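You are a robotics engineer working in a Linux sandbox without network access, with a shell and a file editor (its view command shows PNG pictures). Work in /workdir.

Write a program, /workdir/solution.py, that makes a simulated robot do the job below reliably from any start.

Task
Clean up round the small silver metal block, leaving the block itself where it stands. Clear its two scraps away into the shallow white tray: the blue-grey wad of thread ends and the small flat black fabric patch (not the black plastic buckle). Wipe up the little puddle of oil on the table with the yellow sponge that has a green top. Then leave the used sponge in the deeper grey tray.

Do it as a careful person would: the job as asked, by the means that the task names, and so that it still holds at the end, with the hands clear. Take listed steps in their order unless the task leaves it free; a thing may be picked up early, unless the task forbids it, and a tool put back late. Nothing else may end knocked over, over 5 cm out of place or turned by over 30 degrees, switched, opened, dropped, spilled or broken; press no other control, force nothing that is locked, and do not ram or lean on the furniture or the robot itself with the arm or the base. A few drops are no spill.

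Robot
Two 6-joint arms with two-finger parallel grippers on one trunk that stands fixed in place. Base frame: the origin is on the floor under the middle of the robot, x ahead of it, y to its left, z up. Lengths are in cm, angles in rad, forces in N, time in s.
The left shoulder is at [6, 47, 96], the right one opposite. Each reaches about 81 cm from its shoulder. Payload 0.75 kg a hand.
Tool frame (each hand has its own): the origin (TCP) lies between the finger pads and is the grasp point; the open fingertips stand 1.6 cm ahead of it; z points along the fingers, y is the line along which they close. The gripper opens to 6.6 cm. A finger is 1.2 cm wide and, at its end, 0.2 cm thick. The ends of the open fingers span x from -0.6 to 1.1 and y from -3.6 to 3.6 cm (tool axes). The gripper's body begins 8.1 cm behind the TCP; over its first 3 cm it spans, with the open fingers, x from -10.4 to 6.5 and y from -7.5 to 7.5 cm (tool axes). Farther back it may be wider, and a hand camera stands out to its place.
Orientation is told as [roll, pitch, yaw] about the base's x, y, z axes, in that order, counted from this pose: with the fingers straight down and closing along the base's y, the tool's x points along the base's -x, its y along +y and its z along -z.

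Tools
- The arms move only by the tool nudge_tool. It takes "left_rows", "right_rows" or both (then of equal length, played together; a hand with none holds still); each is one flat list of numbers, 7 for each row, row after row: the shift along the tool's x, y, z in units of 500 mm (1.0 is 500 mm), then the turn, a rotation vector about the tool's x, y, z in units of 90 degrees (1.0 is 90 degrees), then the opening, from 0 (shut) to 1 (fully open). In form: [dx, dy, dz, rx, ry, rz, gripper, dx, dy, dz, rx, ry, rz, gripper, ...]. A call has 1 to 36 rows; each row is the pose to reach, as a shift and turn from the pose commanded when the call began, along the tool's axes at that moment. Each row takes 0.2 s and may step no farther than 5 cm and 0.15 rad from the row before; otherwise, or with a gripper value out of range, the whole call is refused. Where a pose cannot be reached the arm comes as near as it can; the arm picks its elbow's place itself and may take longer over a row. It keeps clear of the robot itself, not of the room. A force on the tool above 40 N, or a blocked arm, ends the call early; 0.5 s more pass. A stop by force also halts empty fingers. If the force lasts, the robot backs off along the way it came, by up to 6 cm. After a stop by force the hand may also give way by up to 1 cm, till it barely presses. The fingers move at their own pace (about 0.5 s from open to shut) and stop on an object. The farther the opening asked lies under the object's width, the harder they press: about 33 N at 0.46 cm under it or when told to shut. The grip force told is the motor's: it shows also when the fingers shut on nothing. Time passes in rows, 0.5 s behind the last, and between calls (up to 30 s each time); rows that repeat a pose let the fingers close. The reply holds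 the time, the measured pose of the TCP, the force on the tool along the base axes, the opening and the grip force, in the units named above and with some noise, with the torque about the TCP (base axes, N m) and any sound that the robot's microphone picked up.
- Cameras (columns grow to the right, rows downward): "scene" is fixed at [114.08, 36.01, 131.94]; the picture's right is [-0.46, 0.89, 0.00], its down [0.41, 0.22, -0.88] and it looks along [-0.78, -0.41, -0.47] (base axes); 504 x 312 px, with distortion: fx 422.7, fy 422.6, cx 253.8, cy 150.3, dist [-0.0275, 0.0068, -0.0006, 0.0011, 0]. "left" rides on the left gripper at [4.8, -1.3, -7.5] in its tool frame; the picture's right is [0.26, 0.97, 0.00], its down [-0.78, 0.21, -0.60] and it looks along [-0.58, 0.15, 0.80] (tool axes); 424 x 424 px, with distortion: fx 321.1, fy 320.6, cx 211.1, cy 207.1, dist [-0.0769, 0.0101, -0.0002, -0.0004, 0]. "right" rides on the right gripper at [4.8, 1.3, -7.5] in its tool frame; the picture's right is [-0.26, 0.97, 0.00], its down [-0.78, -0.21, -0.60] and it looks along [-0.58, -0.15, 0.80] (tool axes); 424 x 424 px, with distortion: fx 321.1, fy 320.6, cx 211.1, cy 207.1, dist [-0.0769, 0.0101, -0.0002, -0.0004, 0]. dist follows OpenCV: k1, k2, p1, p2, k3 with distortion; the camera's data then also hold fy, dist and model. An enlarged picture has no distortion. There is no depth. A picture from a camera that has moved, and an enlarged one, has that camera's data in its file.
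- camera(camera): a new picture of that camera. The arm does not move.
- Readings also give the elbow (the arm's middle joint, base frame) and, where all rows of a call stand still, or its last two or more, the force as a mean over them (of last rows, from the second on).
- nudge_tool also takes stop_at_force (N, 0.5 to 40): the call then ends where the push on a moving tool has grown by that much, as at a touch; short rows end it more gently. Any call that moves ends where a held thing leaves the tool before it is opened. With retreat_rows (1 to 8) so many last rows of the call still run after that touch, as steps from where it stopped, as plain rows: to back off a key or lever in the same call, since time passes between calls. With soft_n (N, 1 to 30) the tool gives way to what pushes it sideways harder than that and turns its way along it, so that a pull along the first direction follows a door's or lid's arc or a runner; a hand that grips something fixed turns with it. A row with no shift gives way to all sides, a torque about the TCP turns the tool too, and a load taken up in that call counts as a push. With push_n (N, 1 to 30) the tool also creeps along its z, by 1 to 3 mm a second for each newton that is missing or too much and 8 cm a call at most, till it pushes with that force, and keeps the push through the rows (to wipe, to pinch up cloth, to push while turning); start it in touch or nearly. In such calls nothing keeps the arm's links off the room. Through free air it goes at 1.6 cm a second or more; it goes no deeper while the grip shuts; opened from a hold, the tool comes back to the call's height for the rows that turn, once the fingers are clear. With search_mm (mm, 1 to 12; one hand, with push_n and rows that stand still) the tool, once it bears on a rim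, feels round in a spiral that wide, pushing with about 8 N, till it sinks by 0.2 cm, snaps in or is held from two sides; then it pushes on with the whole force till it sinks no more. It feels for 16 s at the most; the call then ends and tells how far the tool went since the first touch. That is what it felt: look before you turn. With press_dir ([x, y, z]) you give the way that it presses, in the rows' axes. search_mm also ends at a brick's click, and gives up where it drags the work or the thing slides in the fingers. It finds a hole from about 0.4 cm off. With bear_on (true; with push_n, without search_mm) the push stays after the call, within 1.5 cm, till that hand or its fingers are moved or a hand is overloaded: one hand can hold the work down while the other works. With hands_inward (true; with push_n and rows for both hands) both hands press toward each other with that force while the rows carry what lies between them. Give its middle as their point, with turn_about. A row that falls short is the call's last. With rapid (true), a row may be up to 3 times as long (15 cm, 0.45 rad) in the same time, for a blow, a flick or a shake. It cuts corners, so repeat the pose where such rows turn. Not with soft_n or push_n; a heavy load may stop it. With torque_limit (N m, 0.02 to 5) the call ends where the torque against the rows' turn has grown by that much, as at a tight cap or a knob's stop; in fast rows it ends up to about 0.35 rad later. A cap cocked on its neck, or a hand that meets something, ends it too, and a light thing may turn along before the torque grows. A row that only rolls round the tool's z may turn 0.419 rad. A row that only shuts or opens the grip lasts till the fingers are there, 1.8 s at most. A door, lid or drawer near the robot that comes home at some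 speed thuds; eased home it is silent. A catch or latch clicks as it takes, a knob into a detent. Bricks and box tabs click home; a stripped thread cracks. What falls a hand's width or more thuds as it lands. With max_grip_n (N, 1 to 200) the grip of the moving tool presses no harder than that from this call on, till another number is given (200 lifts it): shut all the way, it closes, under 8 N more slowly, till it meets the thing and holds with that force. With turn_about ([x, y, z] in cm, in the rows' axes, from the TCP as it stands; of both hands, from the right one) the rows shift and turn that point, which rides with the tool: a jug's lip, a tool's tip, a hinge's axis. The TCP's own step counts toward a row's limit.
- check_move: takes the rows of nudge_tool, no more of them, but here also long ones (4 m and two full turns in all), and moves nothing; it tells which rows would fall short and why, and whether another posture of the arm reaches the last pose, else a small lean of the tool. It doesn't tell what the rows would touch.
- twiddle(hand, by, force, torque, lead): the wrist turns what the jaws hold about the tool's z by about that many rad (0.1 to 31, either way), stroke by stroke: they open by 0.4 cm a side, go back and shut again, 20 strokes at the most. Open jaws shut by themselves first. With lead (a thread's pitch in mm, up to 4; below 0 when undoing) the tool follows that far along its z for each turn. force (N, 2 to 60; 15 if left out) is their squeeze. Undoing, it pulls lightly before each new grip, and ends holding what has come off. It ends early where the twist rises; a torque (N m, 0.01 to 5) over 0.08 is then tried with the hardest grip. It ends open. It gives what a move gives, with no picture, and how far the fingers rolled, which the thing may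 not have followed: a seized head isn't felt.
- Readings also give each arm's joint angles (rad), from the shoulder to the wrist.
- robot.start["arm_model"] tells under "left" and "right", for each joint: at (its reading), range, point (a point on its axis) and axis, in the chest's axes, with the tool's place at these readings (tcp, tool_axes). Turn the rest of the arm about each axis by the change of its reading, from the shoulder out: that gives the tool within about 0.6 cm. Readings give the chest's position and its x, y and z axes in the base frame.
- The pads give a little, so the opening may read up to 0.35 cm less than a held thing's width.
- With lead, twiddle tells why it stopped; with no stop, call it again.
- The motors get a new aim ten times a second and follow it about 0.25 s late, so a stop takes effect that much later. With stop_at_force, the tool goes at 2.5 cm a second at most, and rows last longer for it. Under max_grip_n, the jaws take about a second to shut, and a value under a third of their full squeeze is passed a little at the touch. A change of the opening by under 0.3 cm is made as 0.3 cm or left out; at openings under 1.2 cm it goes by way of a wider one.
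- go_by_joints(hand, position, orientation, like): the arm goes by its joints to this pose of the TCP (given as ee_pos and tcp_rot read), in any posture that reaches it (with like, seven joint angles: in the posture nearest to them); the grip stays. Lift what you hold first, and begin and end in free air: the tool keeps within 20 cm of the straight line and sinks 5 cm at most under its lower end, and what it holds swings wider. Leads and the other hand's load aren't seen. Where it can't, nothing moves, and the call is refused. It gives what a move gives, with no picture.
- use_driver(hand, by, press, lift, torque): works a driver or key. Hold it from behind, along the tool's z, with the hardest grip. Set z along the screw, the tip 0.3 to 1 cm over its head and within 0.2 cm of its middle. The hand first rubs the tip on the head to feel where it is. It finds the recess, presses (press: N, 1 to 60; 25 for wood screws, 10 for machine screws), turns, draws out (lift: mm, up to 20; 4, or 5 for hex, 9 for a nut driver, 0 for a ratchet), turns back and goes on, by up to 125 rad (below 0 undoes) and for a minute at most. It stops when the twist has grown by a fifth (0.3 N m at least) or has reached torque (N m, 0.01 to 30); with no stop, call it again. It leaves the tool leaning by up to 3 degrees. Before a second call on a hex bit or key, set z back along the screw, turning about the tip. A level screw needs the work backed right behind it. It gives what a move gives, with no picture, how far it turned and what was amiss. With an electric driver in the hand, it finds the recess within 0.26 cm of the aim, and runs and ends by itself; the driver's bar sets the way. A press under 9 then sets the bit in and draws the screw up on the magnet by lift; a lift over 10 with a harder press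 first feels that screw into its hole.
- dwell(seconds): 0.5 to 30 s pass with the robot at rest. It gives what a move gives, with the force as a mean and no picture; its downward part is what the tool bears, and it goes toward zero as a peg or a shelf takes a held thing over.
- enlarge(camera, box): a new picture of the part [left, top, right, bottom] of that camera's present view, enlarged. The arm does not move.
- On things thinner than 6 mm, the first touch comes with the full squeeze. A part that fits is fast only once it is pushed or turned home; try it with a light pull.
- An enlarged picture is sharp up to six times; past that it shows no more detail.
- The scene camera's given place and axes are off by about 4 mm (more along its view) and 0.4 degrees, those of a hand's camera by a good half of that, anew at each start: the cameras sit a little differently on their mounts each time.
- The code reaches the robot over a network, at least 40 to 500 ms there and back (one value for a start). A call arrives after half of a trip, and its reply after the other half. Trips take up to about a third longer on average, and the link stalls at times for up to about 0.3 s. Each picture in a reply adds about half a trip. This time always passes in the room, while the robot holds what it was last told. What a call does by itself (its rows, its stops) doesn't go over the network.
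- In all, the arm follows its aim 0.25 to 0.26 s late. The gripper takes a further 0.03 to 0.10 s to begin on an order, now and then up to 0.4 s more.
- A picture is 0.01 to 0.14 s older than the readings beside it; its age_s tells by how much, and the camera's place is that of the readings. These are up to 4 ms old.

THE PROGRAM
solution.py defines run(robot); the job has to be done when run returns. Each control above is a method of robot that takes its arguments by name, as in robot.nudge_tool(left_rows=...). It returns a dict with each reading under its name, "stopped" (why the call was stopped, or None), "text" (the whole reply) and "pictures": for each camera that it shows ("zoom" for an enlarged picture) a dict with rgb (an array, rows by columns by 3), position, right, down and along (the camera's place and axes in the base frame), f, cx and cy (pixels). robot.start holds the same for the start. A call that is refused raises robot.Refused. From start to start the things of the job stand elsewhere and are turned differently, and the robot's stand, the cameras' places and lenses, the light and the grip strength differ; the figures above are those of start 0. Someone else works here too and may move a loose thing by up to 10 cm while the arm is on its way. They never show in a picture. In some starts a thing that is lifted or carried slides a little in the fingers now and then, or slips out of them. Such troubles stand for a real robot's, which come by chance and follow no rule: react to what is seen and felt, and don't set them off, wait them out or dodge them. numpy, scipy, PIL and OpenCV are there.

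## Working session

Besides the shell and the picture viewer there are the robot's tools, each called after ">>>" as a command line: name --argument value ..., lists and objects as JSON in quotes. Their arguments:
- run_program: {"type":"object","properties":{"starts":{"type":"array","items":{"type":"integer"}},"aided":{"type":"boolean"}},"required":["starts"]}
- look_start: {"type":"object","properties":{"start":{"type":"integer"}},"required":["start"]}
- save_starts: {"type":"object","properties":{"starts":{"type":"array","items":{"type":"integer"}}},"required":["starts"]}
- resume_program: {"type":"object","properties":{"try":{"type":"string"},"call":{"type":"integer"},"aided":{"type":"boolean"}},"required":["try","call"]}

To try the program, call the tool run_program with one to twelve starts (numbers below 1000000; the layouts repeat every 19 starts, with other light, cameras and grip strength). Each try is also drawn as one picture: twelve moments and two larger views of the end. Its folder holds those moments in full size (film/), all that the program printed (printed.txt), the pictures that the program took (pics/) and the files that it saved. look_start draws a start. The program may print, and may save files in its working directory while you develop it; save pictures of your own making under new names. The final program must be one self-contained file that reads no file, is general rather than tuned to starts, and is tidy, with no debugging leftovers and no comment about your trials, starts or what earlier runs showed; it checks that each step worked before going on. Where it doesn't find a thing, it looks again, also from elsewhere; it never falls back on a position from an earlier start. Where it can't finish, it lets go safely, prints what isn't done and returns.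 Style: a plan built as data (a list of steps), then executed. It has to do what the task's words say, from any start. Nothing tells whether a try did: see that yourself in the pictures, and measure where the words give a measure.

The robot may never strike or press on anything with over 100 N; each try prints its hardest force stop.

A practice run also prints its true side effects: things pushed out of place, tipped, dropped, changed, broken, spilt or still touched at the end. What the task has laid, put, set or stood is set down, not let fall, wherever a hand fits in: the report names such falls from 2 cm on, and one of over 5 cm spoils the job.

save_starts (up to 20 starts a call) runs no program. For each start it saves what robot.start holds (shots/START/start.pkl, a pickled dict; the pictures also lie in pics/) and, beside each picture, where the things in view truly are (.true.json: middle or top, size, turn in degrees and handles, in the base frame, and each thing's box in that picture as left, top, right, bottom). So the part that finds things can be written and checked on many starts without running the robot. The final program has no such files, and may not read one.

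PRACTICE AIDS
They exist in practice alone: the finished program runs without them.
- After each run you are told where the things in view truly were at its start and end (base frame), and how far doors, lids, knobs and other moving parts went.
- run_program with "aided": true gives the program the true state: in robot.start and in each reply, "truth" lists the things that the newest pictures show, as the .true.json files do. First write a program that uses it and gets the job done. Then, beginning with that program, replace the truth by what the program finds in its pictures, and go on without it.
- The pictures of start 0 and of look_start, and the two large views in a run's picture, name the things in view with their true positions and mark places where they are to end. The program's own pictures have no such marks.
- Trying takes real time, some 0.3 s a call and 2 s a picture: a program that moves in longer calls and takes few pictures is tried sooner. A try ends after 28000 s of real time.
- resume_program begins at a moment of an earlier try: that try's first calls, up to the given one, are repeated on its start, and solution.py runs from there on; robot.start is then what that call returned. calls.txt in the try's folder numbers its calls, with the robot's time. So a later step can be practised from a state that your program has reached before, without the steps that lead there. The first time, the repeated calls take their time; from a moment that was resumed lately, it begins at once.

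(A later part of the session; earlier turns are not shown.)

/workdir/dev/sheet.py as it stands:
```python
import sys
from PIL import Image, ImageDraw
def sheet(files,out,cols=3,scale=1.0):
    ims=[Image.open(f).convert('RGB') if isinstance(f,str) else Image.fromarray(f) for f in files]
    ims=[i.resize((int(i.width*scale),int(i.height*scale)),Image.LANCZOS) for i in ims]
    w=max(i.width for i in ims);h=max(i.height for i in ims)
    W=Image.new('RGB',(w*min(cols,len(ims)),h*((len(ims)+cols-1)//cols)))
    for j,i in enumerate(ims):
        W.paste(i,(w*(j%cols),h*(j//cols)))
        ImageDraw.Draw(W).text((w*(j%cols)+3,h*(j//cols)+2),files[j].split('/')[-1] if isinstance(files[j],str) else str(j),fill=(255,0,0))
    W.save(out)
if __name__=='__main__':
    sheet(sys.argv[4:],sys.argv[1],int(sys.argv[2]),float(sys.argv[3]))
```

>>> run_program --starts '[2]' --aided true

```text
start 2: the program ran to its end; ended at 221 s after 142 calls; force stops 0; side effects: none; picture: runs/009_start2/film.png
truly, at the start (base frame, cm): wad of thread ends middle [64.8, -9.0, 83.7], turned 0.0 degrees; drip tray top [60.4, -32.1, 80.3], turned 8.0 degrees; hook patch middle [58.5, -9.0, 82.5], turned 0.0 degrees; sponge middle [45.4, -0.8, 81.6]; empty grey tray top [50.0, 22.6, 80.3], turned 162.0 degrees; empty grey tray middle [50.0, 22.6, 81.7], turned 162.0 degrees; silica gel cassette middle [62.0, -9.0, 81.1], turned 0.0 degrees; drip tray middle [60.4, -32.1, 80.9], turned 8.0 degrees
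truly, at the end (base frame, cm): wad of thread ends middle [57.8, -32.1, 81.9]; drip tray top [59.1, -31.7, 80.3], turned 8.0 degrees; hook patch middle [63.9, -35.0, 80.7], turned -29.0 degrees; sponge middle [50.0, 22.3, 82.0], turned 74.0 degrees; empty grey tray middle [50.0, 22.6, 81.7], turned 162.0 degrees
truly, parts that move: first tote near latch turns from 0 (shut) to 75 (open) degrees: -0 at the start, -0 to -0 on the way, -0 at the end
The job is done.
```

View /workdir/runs/009_start2/film.png

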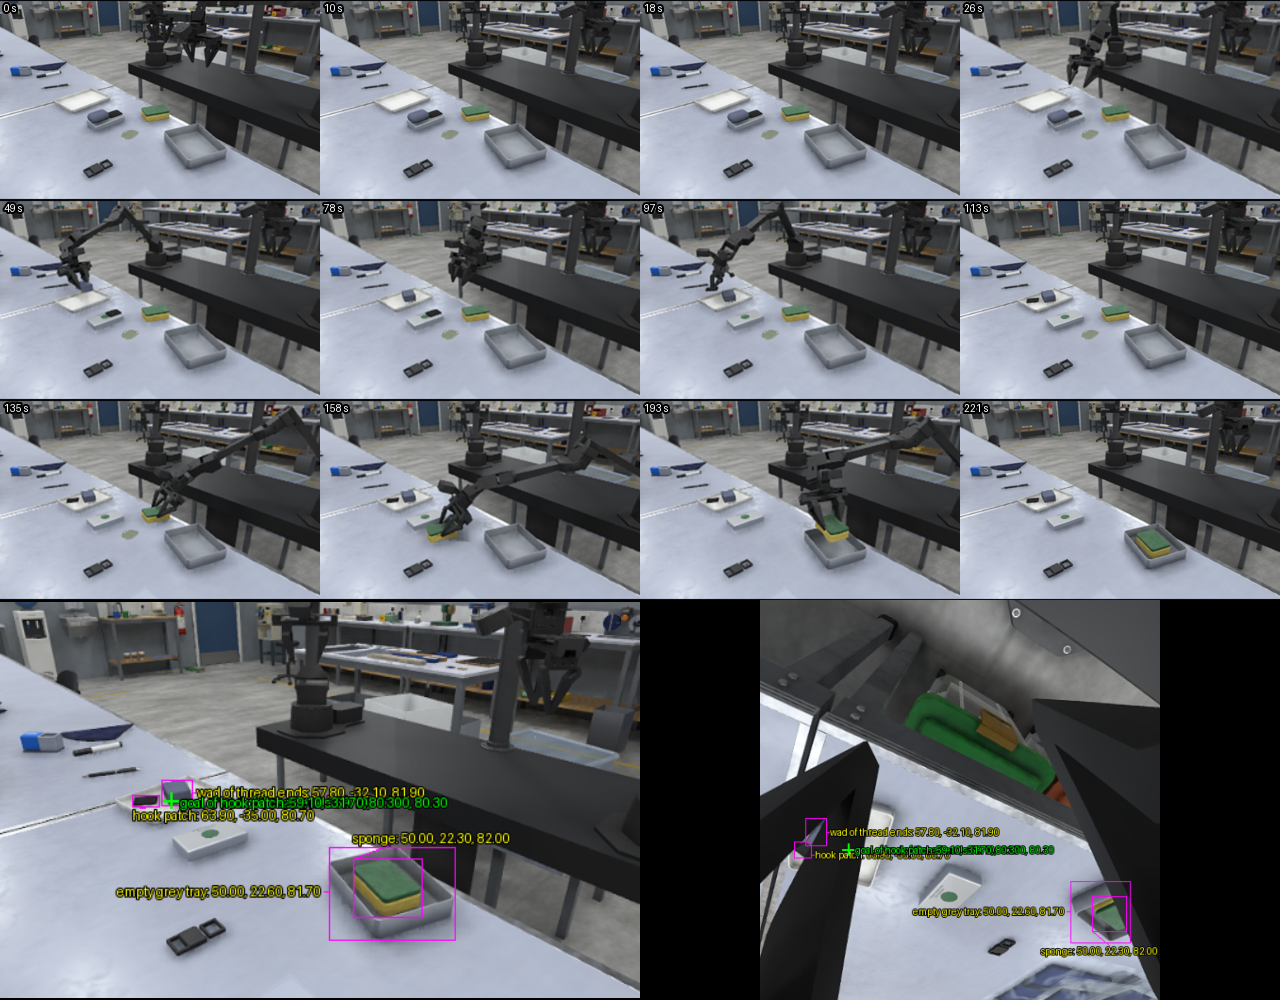

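```bash
cd /workdir; cut -c1-210 runs/009_start2/dbg.txt
```

```text
## locate sponge [60. -2. 80.] 56.0
1 t5 l 20 [ 24.    28.94 107.56]   F14 w 6.61 0.0 st 0.00  
2 t8 r 15 [ 24.06 -28.86 107.79]   F13 w 6.61 0.0 st 0.00  
4 adopt sponge True spong 0.84/1.00/1.0 x0 [44.96 -0.47 80.    2.77] T[45.4, -0.8, 81.6]^83.2
## locate white tray [60. -2. 80.] 56.0
6 adopt white tray True white 0.71/1.00/1.0 x1 [ 59.89 -32.2   80.     0.13] 
## locate grey tray [60. -2. 80.] 56.0
8 adopt grey tray True grey  0.50/1.00/0.9 x2 [50.05 23.27 80.01  1.25] T[50.0, 22.6, 81.7]^
10 adopt block True block 0.44/0.93/0.7 x2 [61.87 -8.35 80.    0.  ] 
## locate wad [61.87 -8.35 80.    0.  ] 14.0
12 adopt wad True wad 0.56/0.90/1.0 x22 [64.73 -7.73 82.21 -0.06] T[64.8, -9.0, 83.7]^
## locate patch [61.9  -8.02 80.    0.01] 14.0
14 adopt patch True patch 0.80/1.00/0.8 x0 [58.35 -8.16 82.2   0.  ] T[58.5, -9.0, 82.5]^
15 look l None False spong 0.80/1.00/1.0 x9 | block 0.47/0.70/0.8 x4 | white 0.69/0.58/0.9 | grey  0.55/1.00/0.5 x7 | wad 0.78/1.00/1.0 x11 | patch 0.75/0.89/1.0 x13
16 look r None False spong 0.73/1.00/1.0 x10 | block 0.43/0.69/0.8 | grey  0.48/0.98/0.4 x2 | wad 0.77/0.93/1.0 x12 | patch 0.66/0.82/1.0 x6
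## pick wad cost 1.55 right turn 20 tilt 45
17 t26 r 22 [ 54.92 -12.44  94.2 ]   F12 w 6.61 0.1 st 0.28 T[64.8, -9.0, 83.7]^ 
18 look r wad True wad 0.68/0.92/1.0 x14 rel [-0.28 -0.36  0.93] [65.32 -8.74 82.19 -0.01] T[64.8, -9.0, 83.7]^
19 t28 r 5 [ 60.07 -10.58  88.78] err [0.02 0.03 0.18] F20 w 6.61 0.1 st 0.35 T[64.8, -9.0, 83.7]^ 
20 look r wad True wad 0.64/0.88/1.0 x7 rel [0.05 0.18 0.08] [65.38 -8.64 82.19 -0.01] T[64.8, -9.0, 83.7]^
21 t30 r 7 [65.46 -8.4  88.09] err [0.17 0.27 0.09] F29 w 6.61 0.1 st 0.43 T[64.8, -9.0, 83.7]^ 
22 look r wad True wad 0.71/1.00/0.5 x4 rel [0.1  0.25 0.07] [65.58 -8.55 82.19 -0.  ] T[64.8, -9.0, 83.7]^
23 t32 r 4 [65.59 -8.69 86.93] err [ 0.1  -0.11  0.12] F7 w 6.61 0.0 st 0.42 T[64.8, -9.0, 83.7]^ 
24 t33 r 4 [65.42 -8.8  85.75] err [-0.07 -0.22  0.02] F8 w 6.61 0.0 st 0.38 T[64.8, -9.0, 83.7]^ 
25 t35 r 4 [65.45 -8.75 84.2 ] err [-0.05 -0.17 -0.4 ] F6 w 6.61 0.0 st 0.38 T[64.8, -9.0, 83.7]^85.1 
26 t39 r 3 [65.45 -8.75 84.16]   F5 w 3.04 7.1 st 0.37 T[64.9, -9.1, 83.8]^85.3 
28 adopt white tray True white 0.54/0.83/0.6 x0 [ 62.53 -31.97  80.     0.14] T[60.4, -32.1, 80.9]^
## carry ..
29 t43 r 4 [65.32 -8.9  86.42] err [-0.11 -0.15 -0.37] F12 w 2.85 7.9 st 0.39 T[64.8, -9.3, 86.1]^87.6 
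30 t44 r 2 [65.61 -8.69 87.07] err [0.18 0.06 0.29] F33 w 2.85 8.2 st 0.38 T[65.1, -9.0, 86.7]^88.3 
31 t49 r 23 [ 59.99 -32.35  87.36] err [0.4  0.25 0.58] F25 w 2.85 8.2 st 0.11 T[58.9, -32.7, 86.6]^88.1 
   way 0.88 [ 59.56 -32.39  80.3    1.36] gap 1.0
33 adopt white tray True white 0.68/1.00/0.9 x0 [ 61.12 -32.19  80.     0.14] T[60.4, -32.1, 80.9]^
## carry ..
34 t53 r 3 [ 58.33 -32.86  84.26] err [ 0.15 -0.05  0.  ] F25 w 2.85 8.1 st 0.00 T[57.2, -33.2, 83.6]^85.1 
   way 0.41 [ 58.15 -32.6   80.3    1.36] gap 1.0
36 adopt white tray True white 0.55/1.00/0.8 x1 [ 61.13 -32.18  80.     0.14] T[60.4, -32.1, 80.9]^
## put [ 58.15 -32.6   80.3    1.36]
37 t55 r 2 [ 58.05 -32.85  83.18] err [-0.12 -0.04 -0.28] F6 w 2.85 7.6 st 0.00 T[56.9, -33.2, 82.5]^84.0 
38 t56 r 3 [ 58.35 -32.77  82.71] err [0.17 0.03 0.44] F17 w 2.89 8.5 st 0.00 T[57.2, -33.1, 82.0]^83.5 
39 t57 r 2 [ 58.37 -32.78  82.7 ] err [0.19 0.03 0.44] F15 w 2.89 9.4 st 0.00 T[57.2, -33.1, 82.0]^83.5 
40 t58 r 2 [ 58.35 -32.8   82.7 ] err [0.17 0.   0.44] F14 w 2.85 8.8 st 0.00 T[57.2, -33.1, 82.0]^83.5 
41 t59 r 2 [ 58.35 -32.8   82.7 ] err [0.17 0.   0.44] F19 w 2.85 8.3 st 0.00 T[57.2, -33.1, 82.0]^83.5 
## let_go
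42 t60 r 3 [ 58.42 -32.74  82.75]   F19 w 6.54 0.1 st 0.00 T[57.6, -32.6, 81.9]^83.3 
43 t62 r 6 [ 58.31 -32.73  85.81] err [-0.11  0.01 -0.44] F9 w 6.57 0.0 st 0.00 T[57.4, -32.6, 81.9]^83.3 
44 t64 r 8 [ 59.64 -43.76  91.53]   F26 w 6.57 0.0 st 0.38 T[57.4, -32.6, 81.9]^83.3 
45 look r wad True spong 0.41/0.73/0.8 x5 | block 0.60/0.83/0.9 x13 | white 0.49/0.92/0.6 x25 | grey  0.46/0.71/0.9 x31 x17 | patch 0.85/0.99/1.0 x9 | wad 0.78/1.00/1.0 x3 rel [-0.03  0.86  0.51] [ 58.89 -31.68
## pick patch cost 2.04 right turn 5 tilt 30
46 t78 r 36 [47.32 -9.34 92.72]   F23 w 5.36 0.1 st 0.00 T[58.4, -9.7, 82.5]^ 
47 look r patch True block 0.26/0.59/1.0 | patch 0.74/1.00/1.0 x7 rel [ 0.61 -0.44 -0.12] [59.07 -8.14 82.22  0.01] T[58.4, -9.7, 82.5]^
48 t79 r 5 [53.09 -8.53 88.54] err [-0.11  0.18  0.38] F20 w 5.36 0.1 st 0.00 T[58.4, -9.7, 82.5]^ 
49 look r patch True block 0.20/0.63/1.0 | patch 0.83/1.00/1.0 x1 rel [ 0.02 -0.1   0.03] [59.06 -8.15 82.22  0.  ] T[58.4, -9.7, 82.5]^
50 t82 r 8 [58.71 -8.2  85.83] err [ 0.05 -0.01  0.18] F28 w 5.36 0.1 st 0.43 T[58.4, -9.7, 82.5]^ 
51 look r patch True block 0.27/0.52/0.6 | patch 0.86/1.00/1.0 x1 rel [-0.1  -0.04  0.03] [59.03 -8.17 82.22  0.  ] T[58.4, -9.7, 82.5]^
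52 t83 r 4 [58.75 -8.27 84.6 ] err [ 0.12 -0.06 -0.  ] F6 w 5.36 0.0 st 0.41 T[58.4, -9.7, 82.5]^ 
53 t84 r 2 [58.69 -8.28 84.32] err [ 0.06 -0.07  0.17] F8 w 5.36 0.0 st 0.40 T[58.4, -9.7, 82.5]^ 
54 t85 r 2 [58.73 -8.29 84.2 ] err [ 0.11 -0.08  0.05] F15 w 5.36 0.1 st 0.38 T[58.4, -9.7, 82.5]^ 
55 t88 r 3 [58.79 -8.24 84.22]   F11 w 3.69 6.2 st 0.38 T[58.7, -9.7, 82.5]^ 
57 adopt white tray True white 0.60/1.00/0.8 x0 [ 59.03 -31.58  80.     0.12] T[58.8, -32.2, 80.9]^
## carry ..
58 t92 r 5 [58.76 -8.33 86.93] err [-0.04 -0.08 -0.37] F10 w 3.69 5.8 st 0.50 T[58.7, -9.8, 85.2]^ 
59 t94 r 2 [58.98 -8.48 87.18] err [ 0.18 -0.23 -0.12] F34 w 3.69 5.7 st 0.49 T[58.9, -10.0, 85.5]^ 
60 t97 r 14 [ 63.94 -33.97  87.27] err [-0.2  -0.1  -0.03] F24 w 3.69 5.8 st 0.00 T[63.2, -35.7, 85.6]^ 
   way 4.83 [ 64.35 -33.98  80.3    5.7 ] gap 1.1
62 adopt white tray True white 0.60/1.00/1.0 x1 [ 59.03 -31.61  80.     0.12] T[58.8, -32.2, 80.9]^
## put [ 64.35 -33.98  80.3    5.7 ]
63 t100 r 5 [ 64.3  -33.87  83.83] err [ 0.16 -0.    0.34] F5 w 3.69 6.5 st 0.00 T[63.5, -35.6, 82.1]^ 
64 t101 r 4 [ 64.29 -33.95  82.79] err [ 0.15 -0.08  0.16] F6 w 3.69 5.9 st 0.00 T[63.5, -35.6, 81.0]^ 
65 t102 r 3 [ 64.28 -33.91  82.41] err [ 0.14 -0.05  0.12] F6 w 3.69 6.0 st 0.00 T[63.5, -35.6, 80.7]^ 
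## let_go
66 t104 r 3 [ 64.34 -33.85  82.39]   F11 w 5.4 0.5 st 0.00 T[63.9, -35.0, 80.7]^ 
67 t105 r 4 [ 64.43 -33.87  83.85] err [ 0.09 -0.01 -0.15] F9 w 5.4 0.1 st 0.00 T[63.9, -35.0, 80.7]^ 
68 t108 r 12 [ 54.68 -28.68  91.47]   F19 w 5.4 0.1 st 0.00 T[63.9, -35.0, 80.7]^ 
69 look r patch True wad 0.49/0.85/0.8 x4 | patch 0.66/1.00/0.6 x2 rel [0.71 0.27 0.01] [ 65.09 -34.19  80.3   -0.49] T[63.9, -35.0, 80.7]^
70 t113 r 21 [ 24.19 -28.68 108.08]   F13 w 5.4 0.1 st 0.00 T[63.9, -35.0, 80.7]^ 
71 OIL 21.6 [60.4   3.91 80.  ]
72 OIL 23.4 [60.42  4.08 80.  ]
73 OIL 23.3 [60.42  4.08 80.  ]
## pick sponge cost 1.84 left turn 180 tilt 45
74 t121 l 21 [35.1   3.43 91.98]   F16 w 6.61 0.1 st 0.00 T[45.4, -0.8, 81.6]^ 
75 look l sponge True block 0.47/0.80/0.9 x14 | spong 0.80/1.00/1.0 x6 rel [ 0.46 -0.46  1.49] [45.82 -0.14 80.03  2.79] T[45.4, -0.8, 81.6]^
76 t123 l 5 [40.68  1.77 87.19] err [ 0.24 -0.08  0.25] F17 w 6.61 0.3 st 0.20 T[45.4, -0.8, 81.6]^ 
77 look l sponge True block 0.48/0.85/0.7 x3 | spong 0.81/1.00/0.8 x2 rel [-0.07 -0.11  0.14] [45.88 -0.16 80.02  2.79] T[45.4, -0.8, 81.6]^
78 t125 l 7 [45.57 -0.14 86.18] err [-0.08 -0.06  0.15] F20 w 6.61 0.1 st 0.23 T[45.4, -0.8, 81.6]^ 
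79 look l sponge True block 0.44/0.80/0.7 x2 | spong 0.48/1.00/0.3 x1 rel [-0.03 -0.09  0.  ] [45.9  -0.16 80.01  2.79] T[45.4, -0.8, 81.6]^
## straddle
80 t127 l 4 [45.5  -0.85 86.73] err [ 0.12  0.04 -0.04] F22 w 6.61 0.0 st 0.00 T[45.4, -0.8, 81.6]^ 
81 t128 l 4 [45.47 -0.95 85.72] err [ 0.09 -0.07  0.19] F19 w 6.61 0.0 st 0.00 T[45.4, -0.8, 81.6]^ 
82 t129 l 2 [45.43 -1.1  85.53] err [ 0.05 -0.22  0.26] F6 w 6.61 0.0 st 0.00 T[45.4, -0.8, 81.6]^ 
83 t130 l 2 [45.38 -1.   85.29] err [ 0.   -0.12  0.02] F6 w 6.61 0.0 st 0.00 T[45.4, -0.8, 81.6]^ 
84 t131 l 4 [45.4  -0.26 84.66] err [-0.19  0.06 -0.61] F26 w 6.61 0.2 st 0.00 T[45.4, -0.7, 81.6]^ 
85 t133 l 7 [45.94  0.59 84.33] err [0.03 0.01 0.11] F24 w 6.61 0.1 st 0.30 T[45.7, -0.2, 81.7]^ 
86 t135 l 4 [46.01  0.69 83.54] err [0.09 0.11 0.41] F10 w 6.61 0.1 st 0.31 T[45.8, -0.1, 81.6]^ 
87 t136 l 3 [46.02  0.64 82.89] err [ 0.1   0.06 -0.03] F7 w 6.61 0.1 st 0.33 T[45.8, 0.0, 81.6]^ 
88 t139 l 3 [45.97  0.6  82.83]   F10 w 4.98 5.5 st 0.34 T[45.8, 0.0, 81.6]^ 
## carry ..
89 t140 l 3 [46.03  0.57 84.99] err [ 0.06 -0.04  0.17] F9 w 4.71 5.6 st 0.28 T[45.8, -0.1, 83.6]^ 
90 t143 l 10 [62.82  3.12 85.37] err [ 0.27 -0.08  0.55] F33 w 4.71 5.2 st 0.67 T[62.7, 2.3, 84.0]^ 
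   way 0.90 [62.74  3.14 79.5   2.79] gap 1.4
91 t144 l 4 [62.59  3.32 84.28] err [0.04 0.11 0.11] F9 w 4.71 5.4 st 0.63 T[62.5, 2.6, 82.9]^ 
92 t146 l 4 [62.51  3.23 83.01] err [-0.03  0.02 -0.07] F11 w 4.71 6.0 st 0.64 T[62.4, 2.5, 81.7]^ 
93 t147 l 3 [62.59  3.17 82.85] err [ 0.05 -0.04  0.53] F10 w 4.71 6.3 st 0.62 T[62.4, 2.4, 81.6]^ 
94 t148 l 3 [62.54  3.09 82.74] err [-0.01 -0.12  0.42] F15 w 4.75 6.1 st 0.62 T[62.4, 2.4, 81.6]^ 
95 t149 l 2 [62.57  3.11 82.6 ] err [ 0.02 -0.1   0.28] F30 w 4.75 6.3 st 0.62 T[62.4, 2.4, 81.6]^ 
96 t150 l 2 [62.62  3.15 82.57] err [ 0.08 -0.05  0.26] F22 w 4.75 6.0 st 0.62 T[62.4, 2.4, 81.6]^ 
97 t158 l 36 [62.41  2.82 82.9 ] err [-0.13 -0.39  0.58] F25 w 4.71 5.9 st 0.64 T[62.2, 2.1, 81.6]^ 
98 t159 l 1 [62.43  2.84 82.89]   F20 w 4.71 5.8 st 0.64 T[62.3, 2.1, 81.6]^ 
## carry ..
99 t160 l 3 [62.44  3.01 83.95] err [-0.    0.18 -0.86] F9 w 4.71 5.2 st 0.70 T[62.3, 2.3, 82.6]^ 
100 t161 l 2 [62.48  2.88 84.76] err [ 0.03  0.05 -0.06] F37 w 4.71 5.4 st 0.70 T[62.4, 2.1, 83.3]^ 
101 t163 l 5 [56.87  5.32 84.96] err [-0.04  0.06  0.15] F26 w 4.71 5.6 st 0.48 T[56.7, 4.6, 83.6]^ 
   way 0.94 [57.1   5.19 79.5   2.79] gap 0.9
102 OIL 0.0 
## carry ..
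103 t166 l 4 [61.02  1.83 85.58] err [-0.05 -0.28  0.76] F33 w 4.71 5.1 st 0.56 T[60.9, 1.1, 84.2]^ 
   way 0.83 [61.27  2.04 79.5   2.79] gap 1.4
104 t168 l 4 [61.09  2.17 84.48] err [0.02 0.06 0.1 ] F8 w 4.71 5.4 st 0.54 T[61.0, 1.5, 83.1]^ 
105 t169 l 4 [61.13  2.28 83.18] err [ 0.06  0.17 -0.1 ] F25 w 4.71 6.1 st 0.54 T[61.0, 1.6, 81.8]^ 
106 t171 l 3 [61.24  2.1  82.79] err [ 0.16 -0.01  0.48] F7 w 4.75 6.3 st 0.55 T[61.0, 1.5, 81.6]^ 
107 t172 l 3 [61.13  2.09 82.47] err [ 0.06 -0.02  0.15] F12 w 4.75 6.9 st 0.53 T[61.0, 1.4, 81.6]^ 
108 t173 l 2 [61.18  2.13 82.66] err [0.1  0.02 0.34] F24 w 4.75 6.6 st 0.54 T[61.0, 1.5, 81.6]^ 
109 t181 l 36 [60.97  1.64 82.89] err [-0.1  -0.47  0.57] F31 w 4.71 6.1 st 0.56 T[60.8, 0.9, 81.6]^ 
110 t181 l 1 [61.    1.65 82.9 ]   F25 w 4.71 5.7 st 0.56 T[60.8, 0.9, 81.6]^ 
## carry ..
111 t183 l 3 [61.    1.65 83.97] err [-0.02  0.02 -0.85] F9 w 4.71 5.5 st 0.62 T[60.8, 1.0, 82.6]^ 
112 t184 l 2 [61.12  1.75 84.82] err [0.1  0.12 0.  ] F36 w 4.71 4.9 st 0.60 T[61.0, 1.1, 83.4]^ 
113 t185 l 5 [55.35  4.29 84.88] err [-0.08  0.13  0.06] F26 w 4.71 5.7 st 0.43 T[55.2, 3.6, 83.4]^ 
   way 0.70 [55.63  4.09 79.5   2.79] gap 1.4
114 OIL 0.0 
116 adopt grey tray True grey  0.50/0.99/0.9 x3 [50.66 23.16 80.01  1.26] T[50.0, 22.6, 81.7]^
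## carry ..
117 t189 l 5 [55.31  4.3  88.34] err [-0.05  0.01  0.01] F9 w 4.71 5.8 st 0.29 T[55.1, 3.7, 86.9]^ 
118 t193 l 18 [50.33 21.75 88.88] err [ 0.04 -0.26  0.55] F25 w 4.71 4.8 st 0.12 T[50.3, 21.6, 87.3]^ 
   way 0.90 [50.35 22.21 80.31  4.4 ] gap 0.9
120 adopt grey tray True grey  0.58/1.00/0.7 x1 [50.7  23.18 80.01  1.25] T[50.0, 22.6, 81.7]^
## put [50.35 22.21 80.31  4.4 ]
121 t196 l 6 [50.19 22.04 84.34] err [-0.1   0.03  0.01] F8 w 4.71 5.7 st 0.05 T[50.1, 22.0, 82.7]^ 
122 t198 l 4 [50.21 22.09 83.28] err [-0.08  0.07  0.15] F20 w 4.75 6.3 st 0.06 T[50.1, 22.0, 82.0]^ 
## let_go
123 t199 l 3 [50.15 22.17 82.83]   F21 w 6.61 0.0 st 0.05 T[50.1, 22.0, 82.0]^ 
124 t201 l 6 [50.56 23.64 84.48]   F7 w 6.61 0.1 st 0.06 T[50.1, 22.3, 82.0]^ 
125 t203 l 6 [50.56 23.68 87.73] err [0.   0.04 0.05] F10 w 6.61 0.0 st 0.06 T[50.0, 22.3, 82.0]^ 
126 t206 l 11 [48.14 14.56 89.49]   F34 w 6.61 0.0 st 1.10 T[50.0, 22.3, 82.0]^ 
127 look l sponge False grey  0.42/0.84/0.6 x4 | spong 0.40/0.66/1.0 x89 x85 rel [-0.42 -0.27  0.35] [50.26 22.3  80.3  -1.88] T[50.0, 22.3, 82.0]^
## locate sponge [50.35 22.21 80.31  4.4 ] 14.0
128 t214 l 36 [ 23.91  28.9  107.59]   F15 w 6.61 0.2 st 0.00 T[50.0, 22.3, 82.0]^ 
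130 adopt sponge True spong 0.83/0.99/1.0 x2 [50.46 22.68 80.28 -1.84] T[50.0, 22.3, 82.0]^
## look_round
132 adopt sponge True spong 0.88/0.98/1.0 x1 [50.44 22.67 80.27 -1.84] T[50.0, 22.3, 82.0]^
134 adopt block True block 0.48/0.96/1.0 x20 [62.55 -8.86 79.96 -0.02] 
136 adopt white tray True white 0.54/1.00/1.0 x19 [ 59.32 -31.71  80.     0.12] 
138 adopt grey tray True grey  0.37/0.72/0.6 x1 [48.25 23.84 80.    1.26] T[50.0, 22.6, 81.7]^
140 adopt wad True wad 0.92/1.00/1.0 x1 [ 58.22 -31.59  80.3    1.33] T[57.8, -32.1, 81.9]^83.3
142 adopt patch True patch 0.73/0.97/1.0 x33 x20 [ 64.42 -34.38  80.33  -0.51] T[63.9, -35.0, 80.7]^
```

```bash
cd /workdir; R=runs/009_start2; python3 dev/sheet.py /tmp/s.png 4 0.85 $R/d015.jpg $R/d018.jpg $R/d020.jpg $R/d045.jpg $R/d028.jpg $R/d036.jpg $R/d102.jpg $R/d138.jpg $R/d069.jpg $R/d127.jpg $R/d012.jpg $R/d142.jpg; python3 - <<'EOF'
import pickle
L=pickle.load(open('/workdir/runs/009_start2/log.pkl','rb'));last=None
for i,(n,kw,o) in enumerate(L):
    t=[(x['name'],x.get('centre')) for x in o.get('truth',[]) if ('drip' in x['name'] or 'patch' in x['name']) and 'centre' in x]
    if t!=last and i<70: print(i,n,t)
    last=t
EOF
```

```text
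0 start [('hook patch', [58.5, -9.0, 82.5]), ('drip tray', [60.4, -32.1, 80.9])]
2 nudge_tool [('hook patch', [58.5, -9.0, 82.5])]
17 nudge_tool [('hook patch', [58.5, -9.0, 82.5]), ('drip tray', [60.4, -32.1, 80.9])]
26 nudge_tool [('hook patch', [58.5, -9.5, 82.5]), ('drip tray', [60.4, -32.1, 80.9])]
29 nudge_tool [('hook patch', [58.4, -9.7, 82.5]), ('drip tray', [60.4, -32.1, 80.9])]
38 nudge_tool [('hook patch', [58.4, -9.7, 82.5]), ('drip tray', [60.6, -32.0, 80.9])]
39 nudge_tool [('hook patch', [58.4, -9.7, 82.5]), ('drip tray', [60.7, -32.0, 80.9])]
42 nudge_tool [('hook patch', [58.4, -9.7, 82.5]), ('drip tray', [59.0, -32.2, 80.9])]
43 nudge_tool [('hook patch', [58.4, -9.7, 82.5]), ('drip tray', [58.8, -32.2, 80.9])]
55 nudge_tool [('hook patch', [58.7, -9.7, 82.5]), ('drip tray', [58.8, -32.2, 80.9])]
58 nudge_tool [('hook patch', [58.7, -9.8, 85.2]), ('drip tray', [58.8, -32.2, 80.9])]
59 nudge_tool [('hook patch', [58.9, -10.0, 85.5]), ('drip tray', [58.8, -32.2, 80.9])]
60 nudge_tool [('hook patch', [63.2, -35.7, 85.6]), ('drip tray', [58.8, -32.2, 80.9])]
63 nudge_tool [('hook patch', [63.5, -35.6, 82.1]), ('drip tray', [58.8, -32.2, 80.9])]
64 nudge_tool [('hook patch', [63.5, -35.6, 81.0]), ('drip tray', [58.8, -32.2, 80.9])]
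65 nudge_tool [('hook patch', [63.5, -35.6, 80.7]), ('drip tray', [58.8, -32.2, 80.9])]
66 nudge_tool [('hook patch', [63.9, -35.0, 80.7]), ('drip tray', [59.1, -31.7, 80.9])]
```

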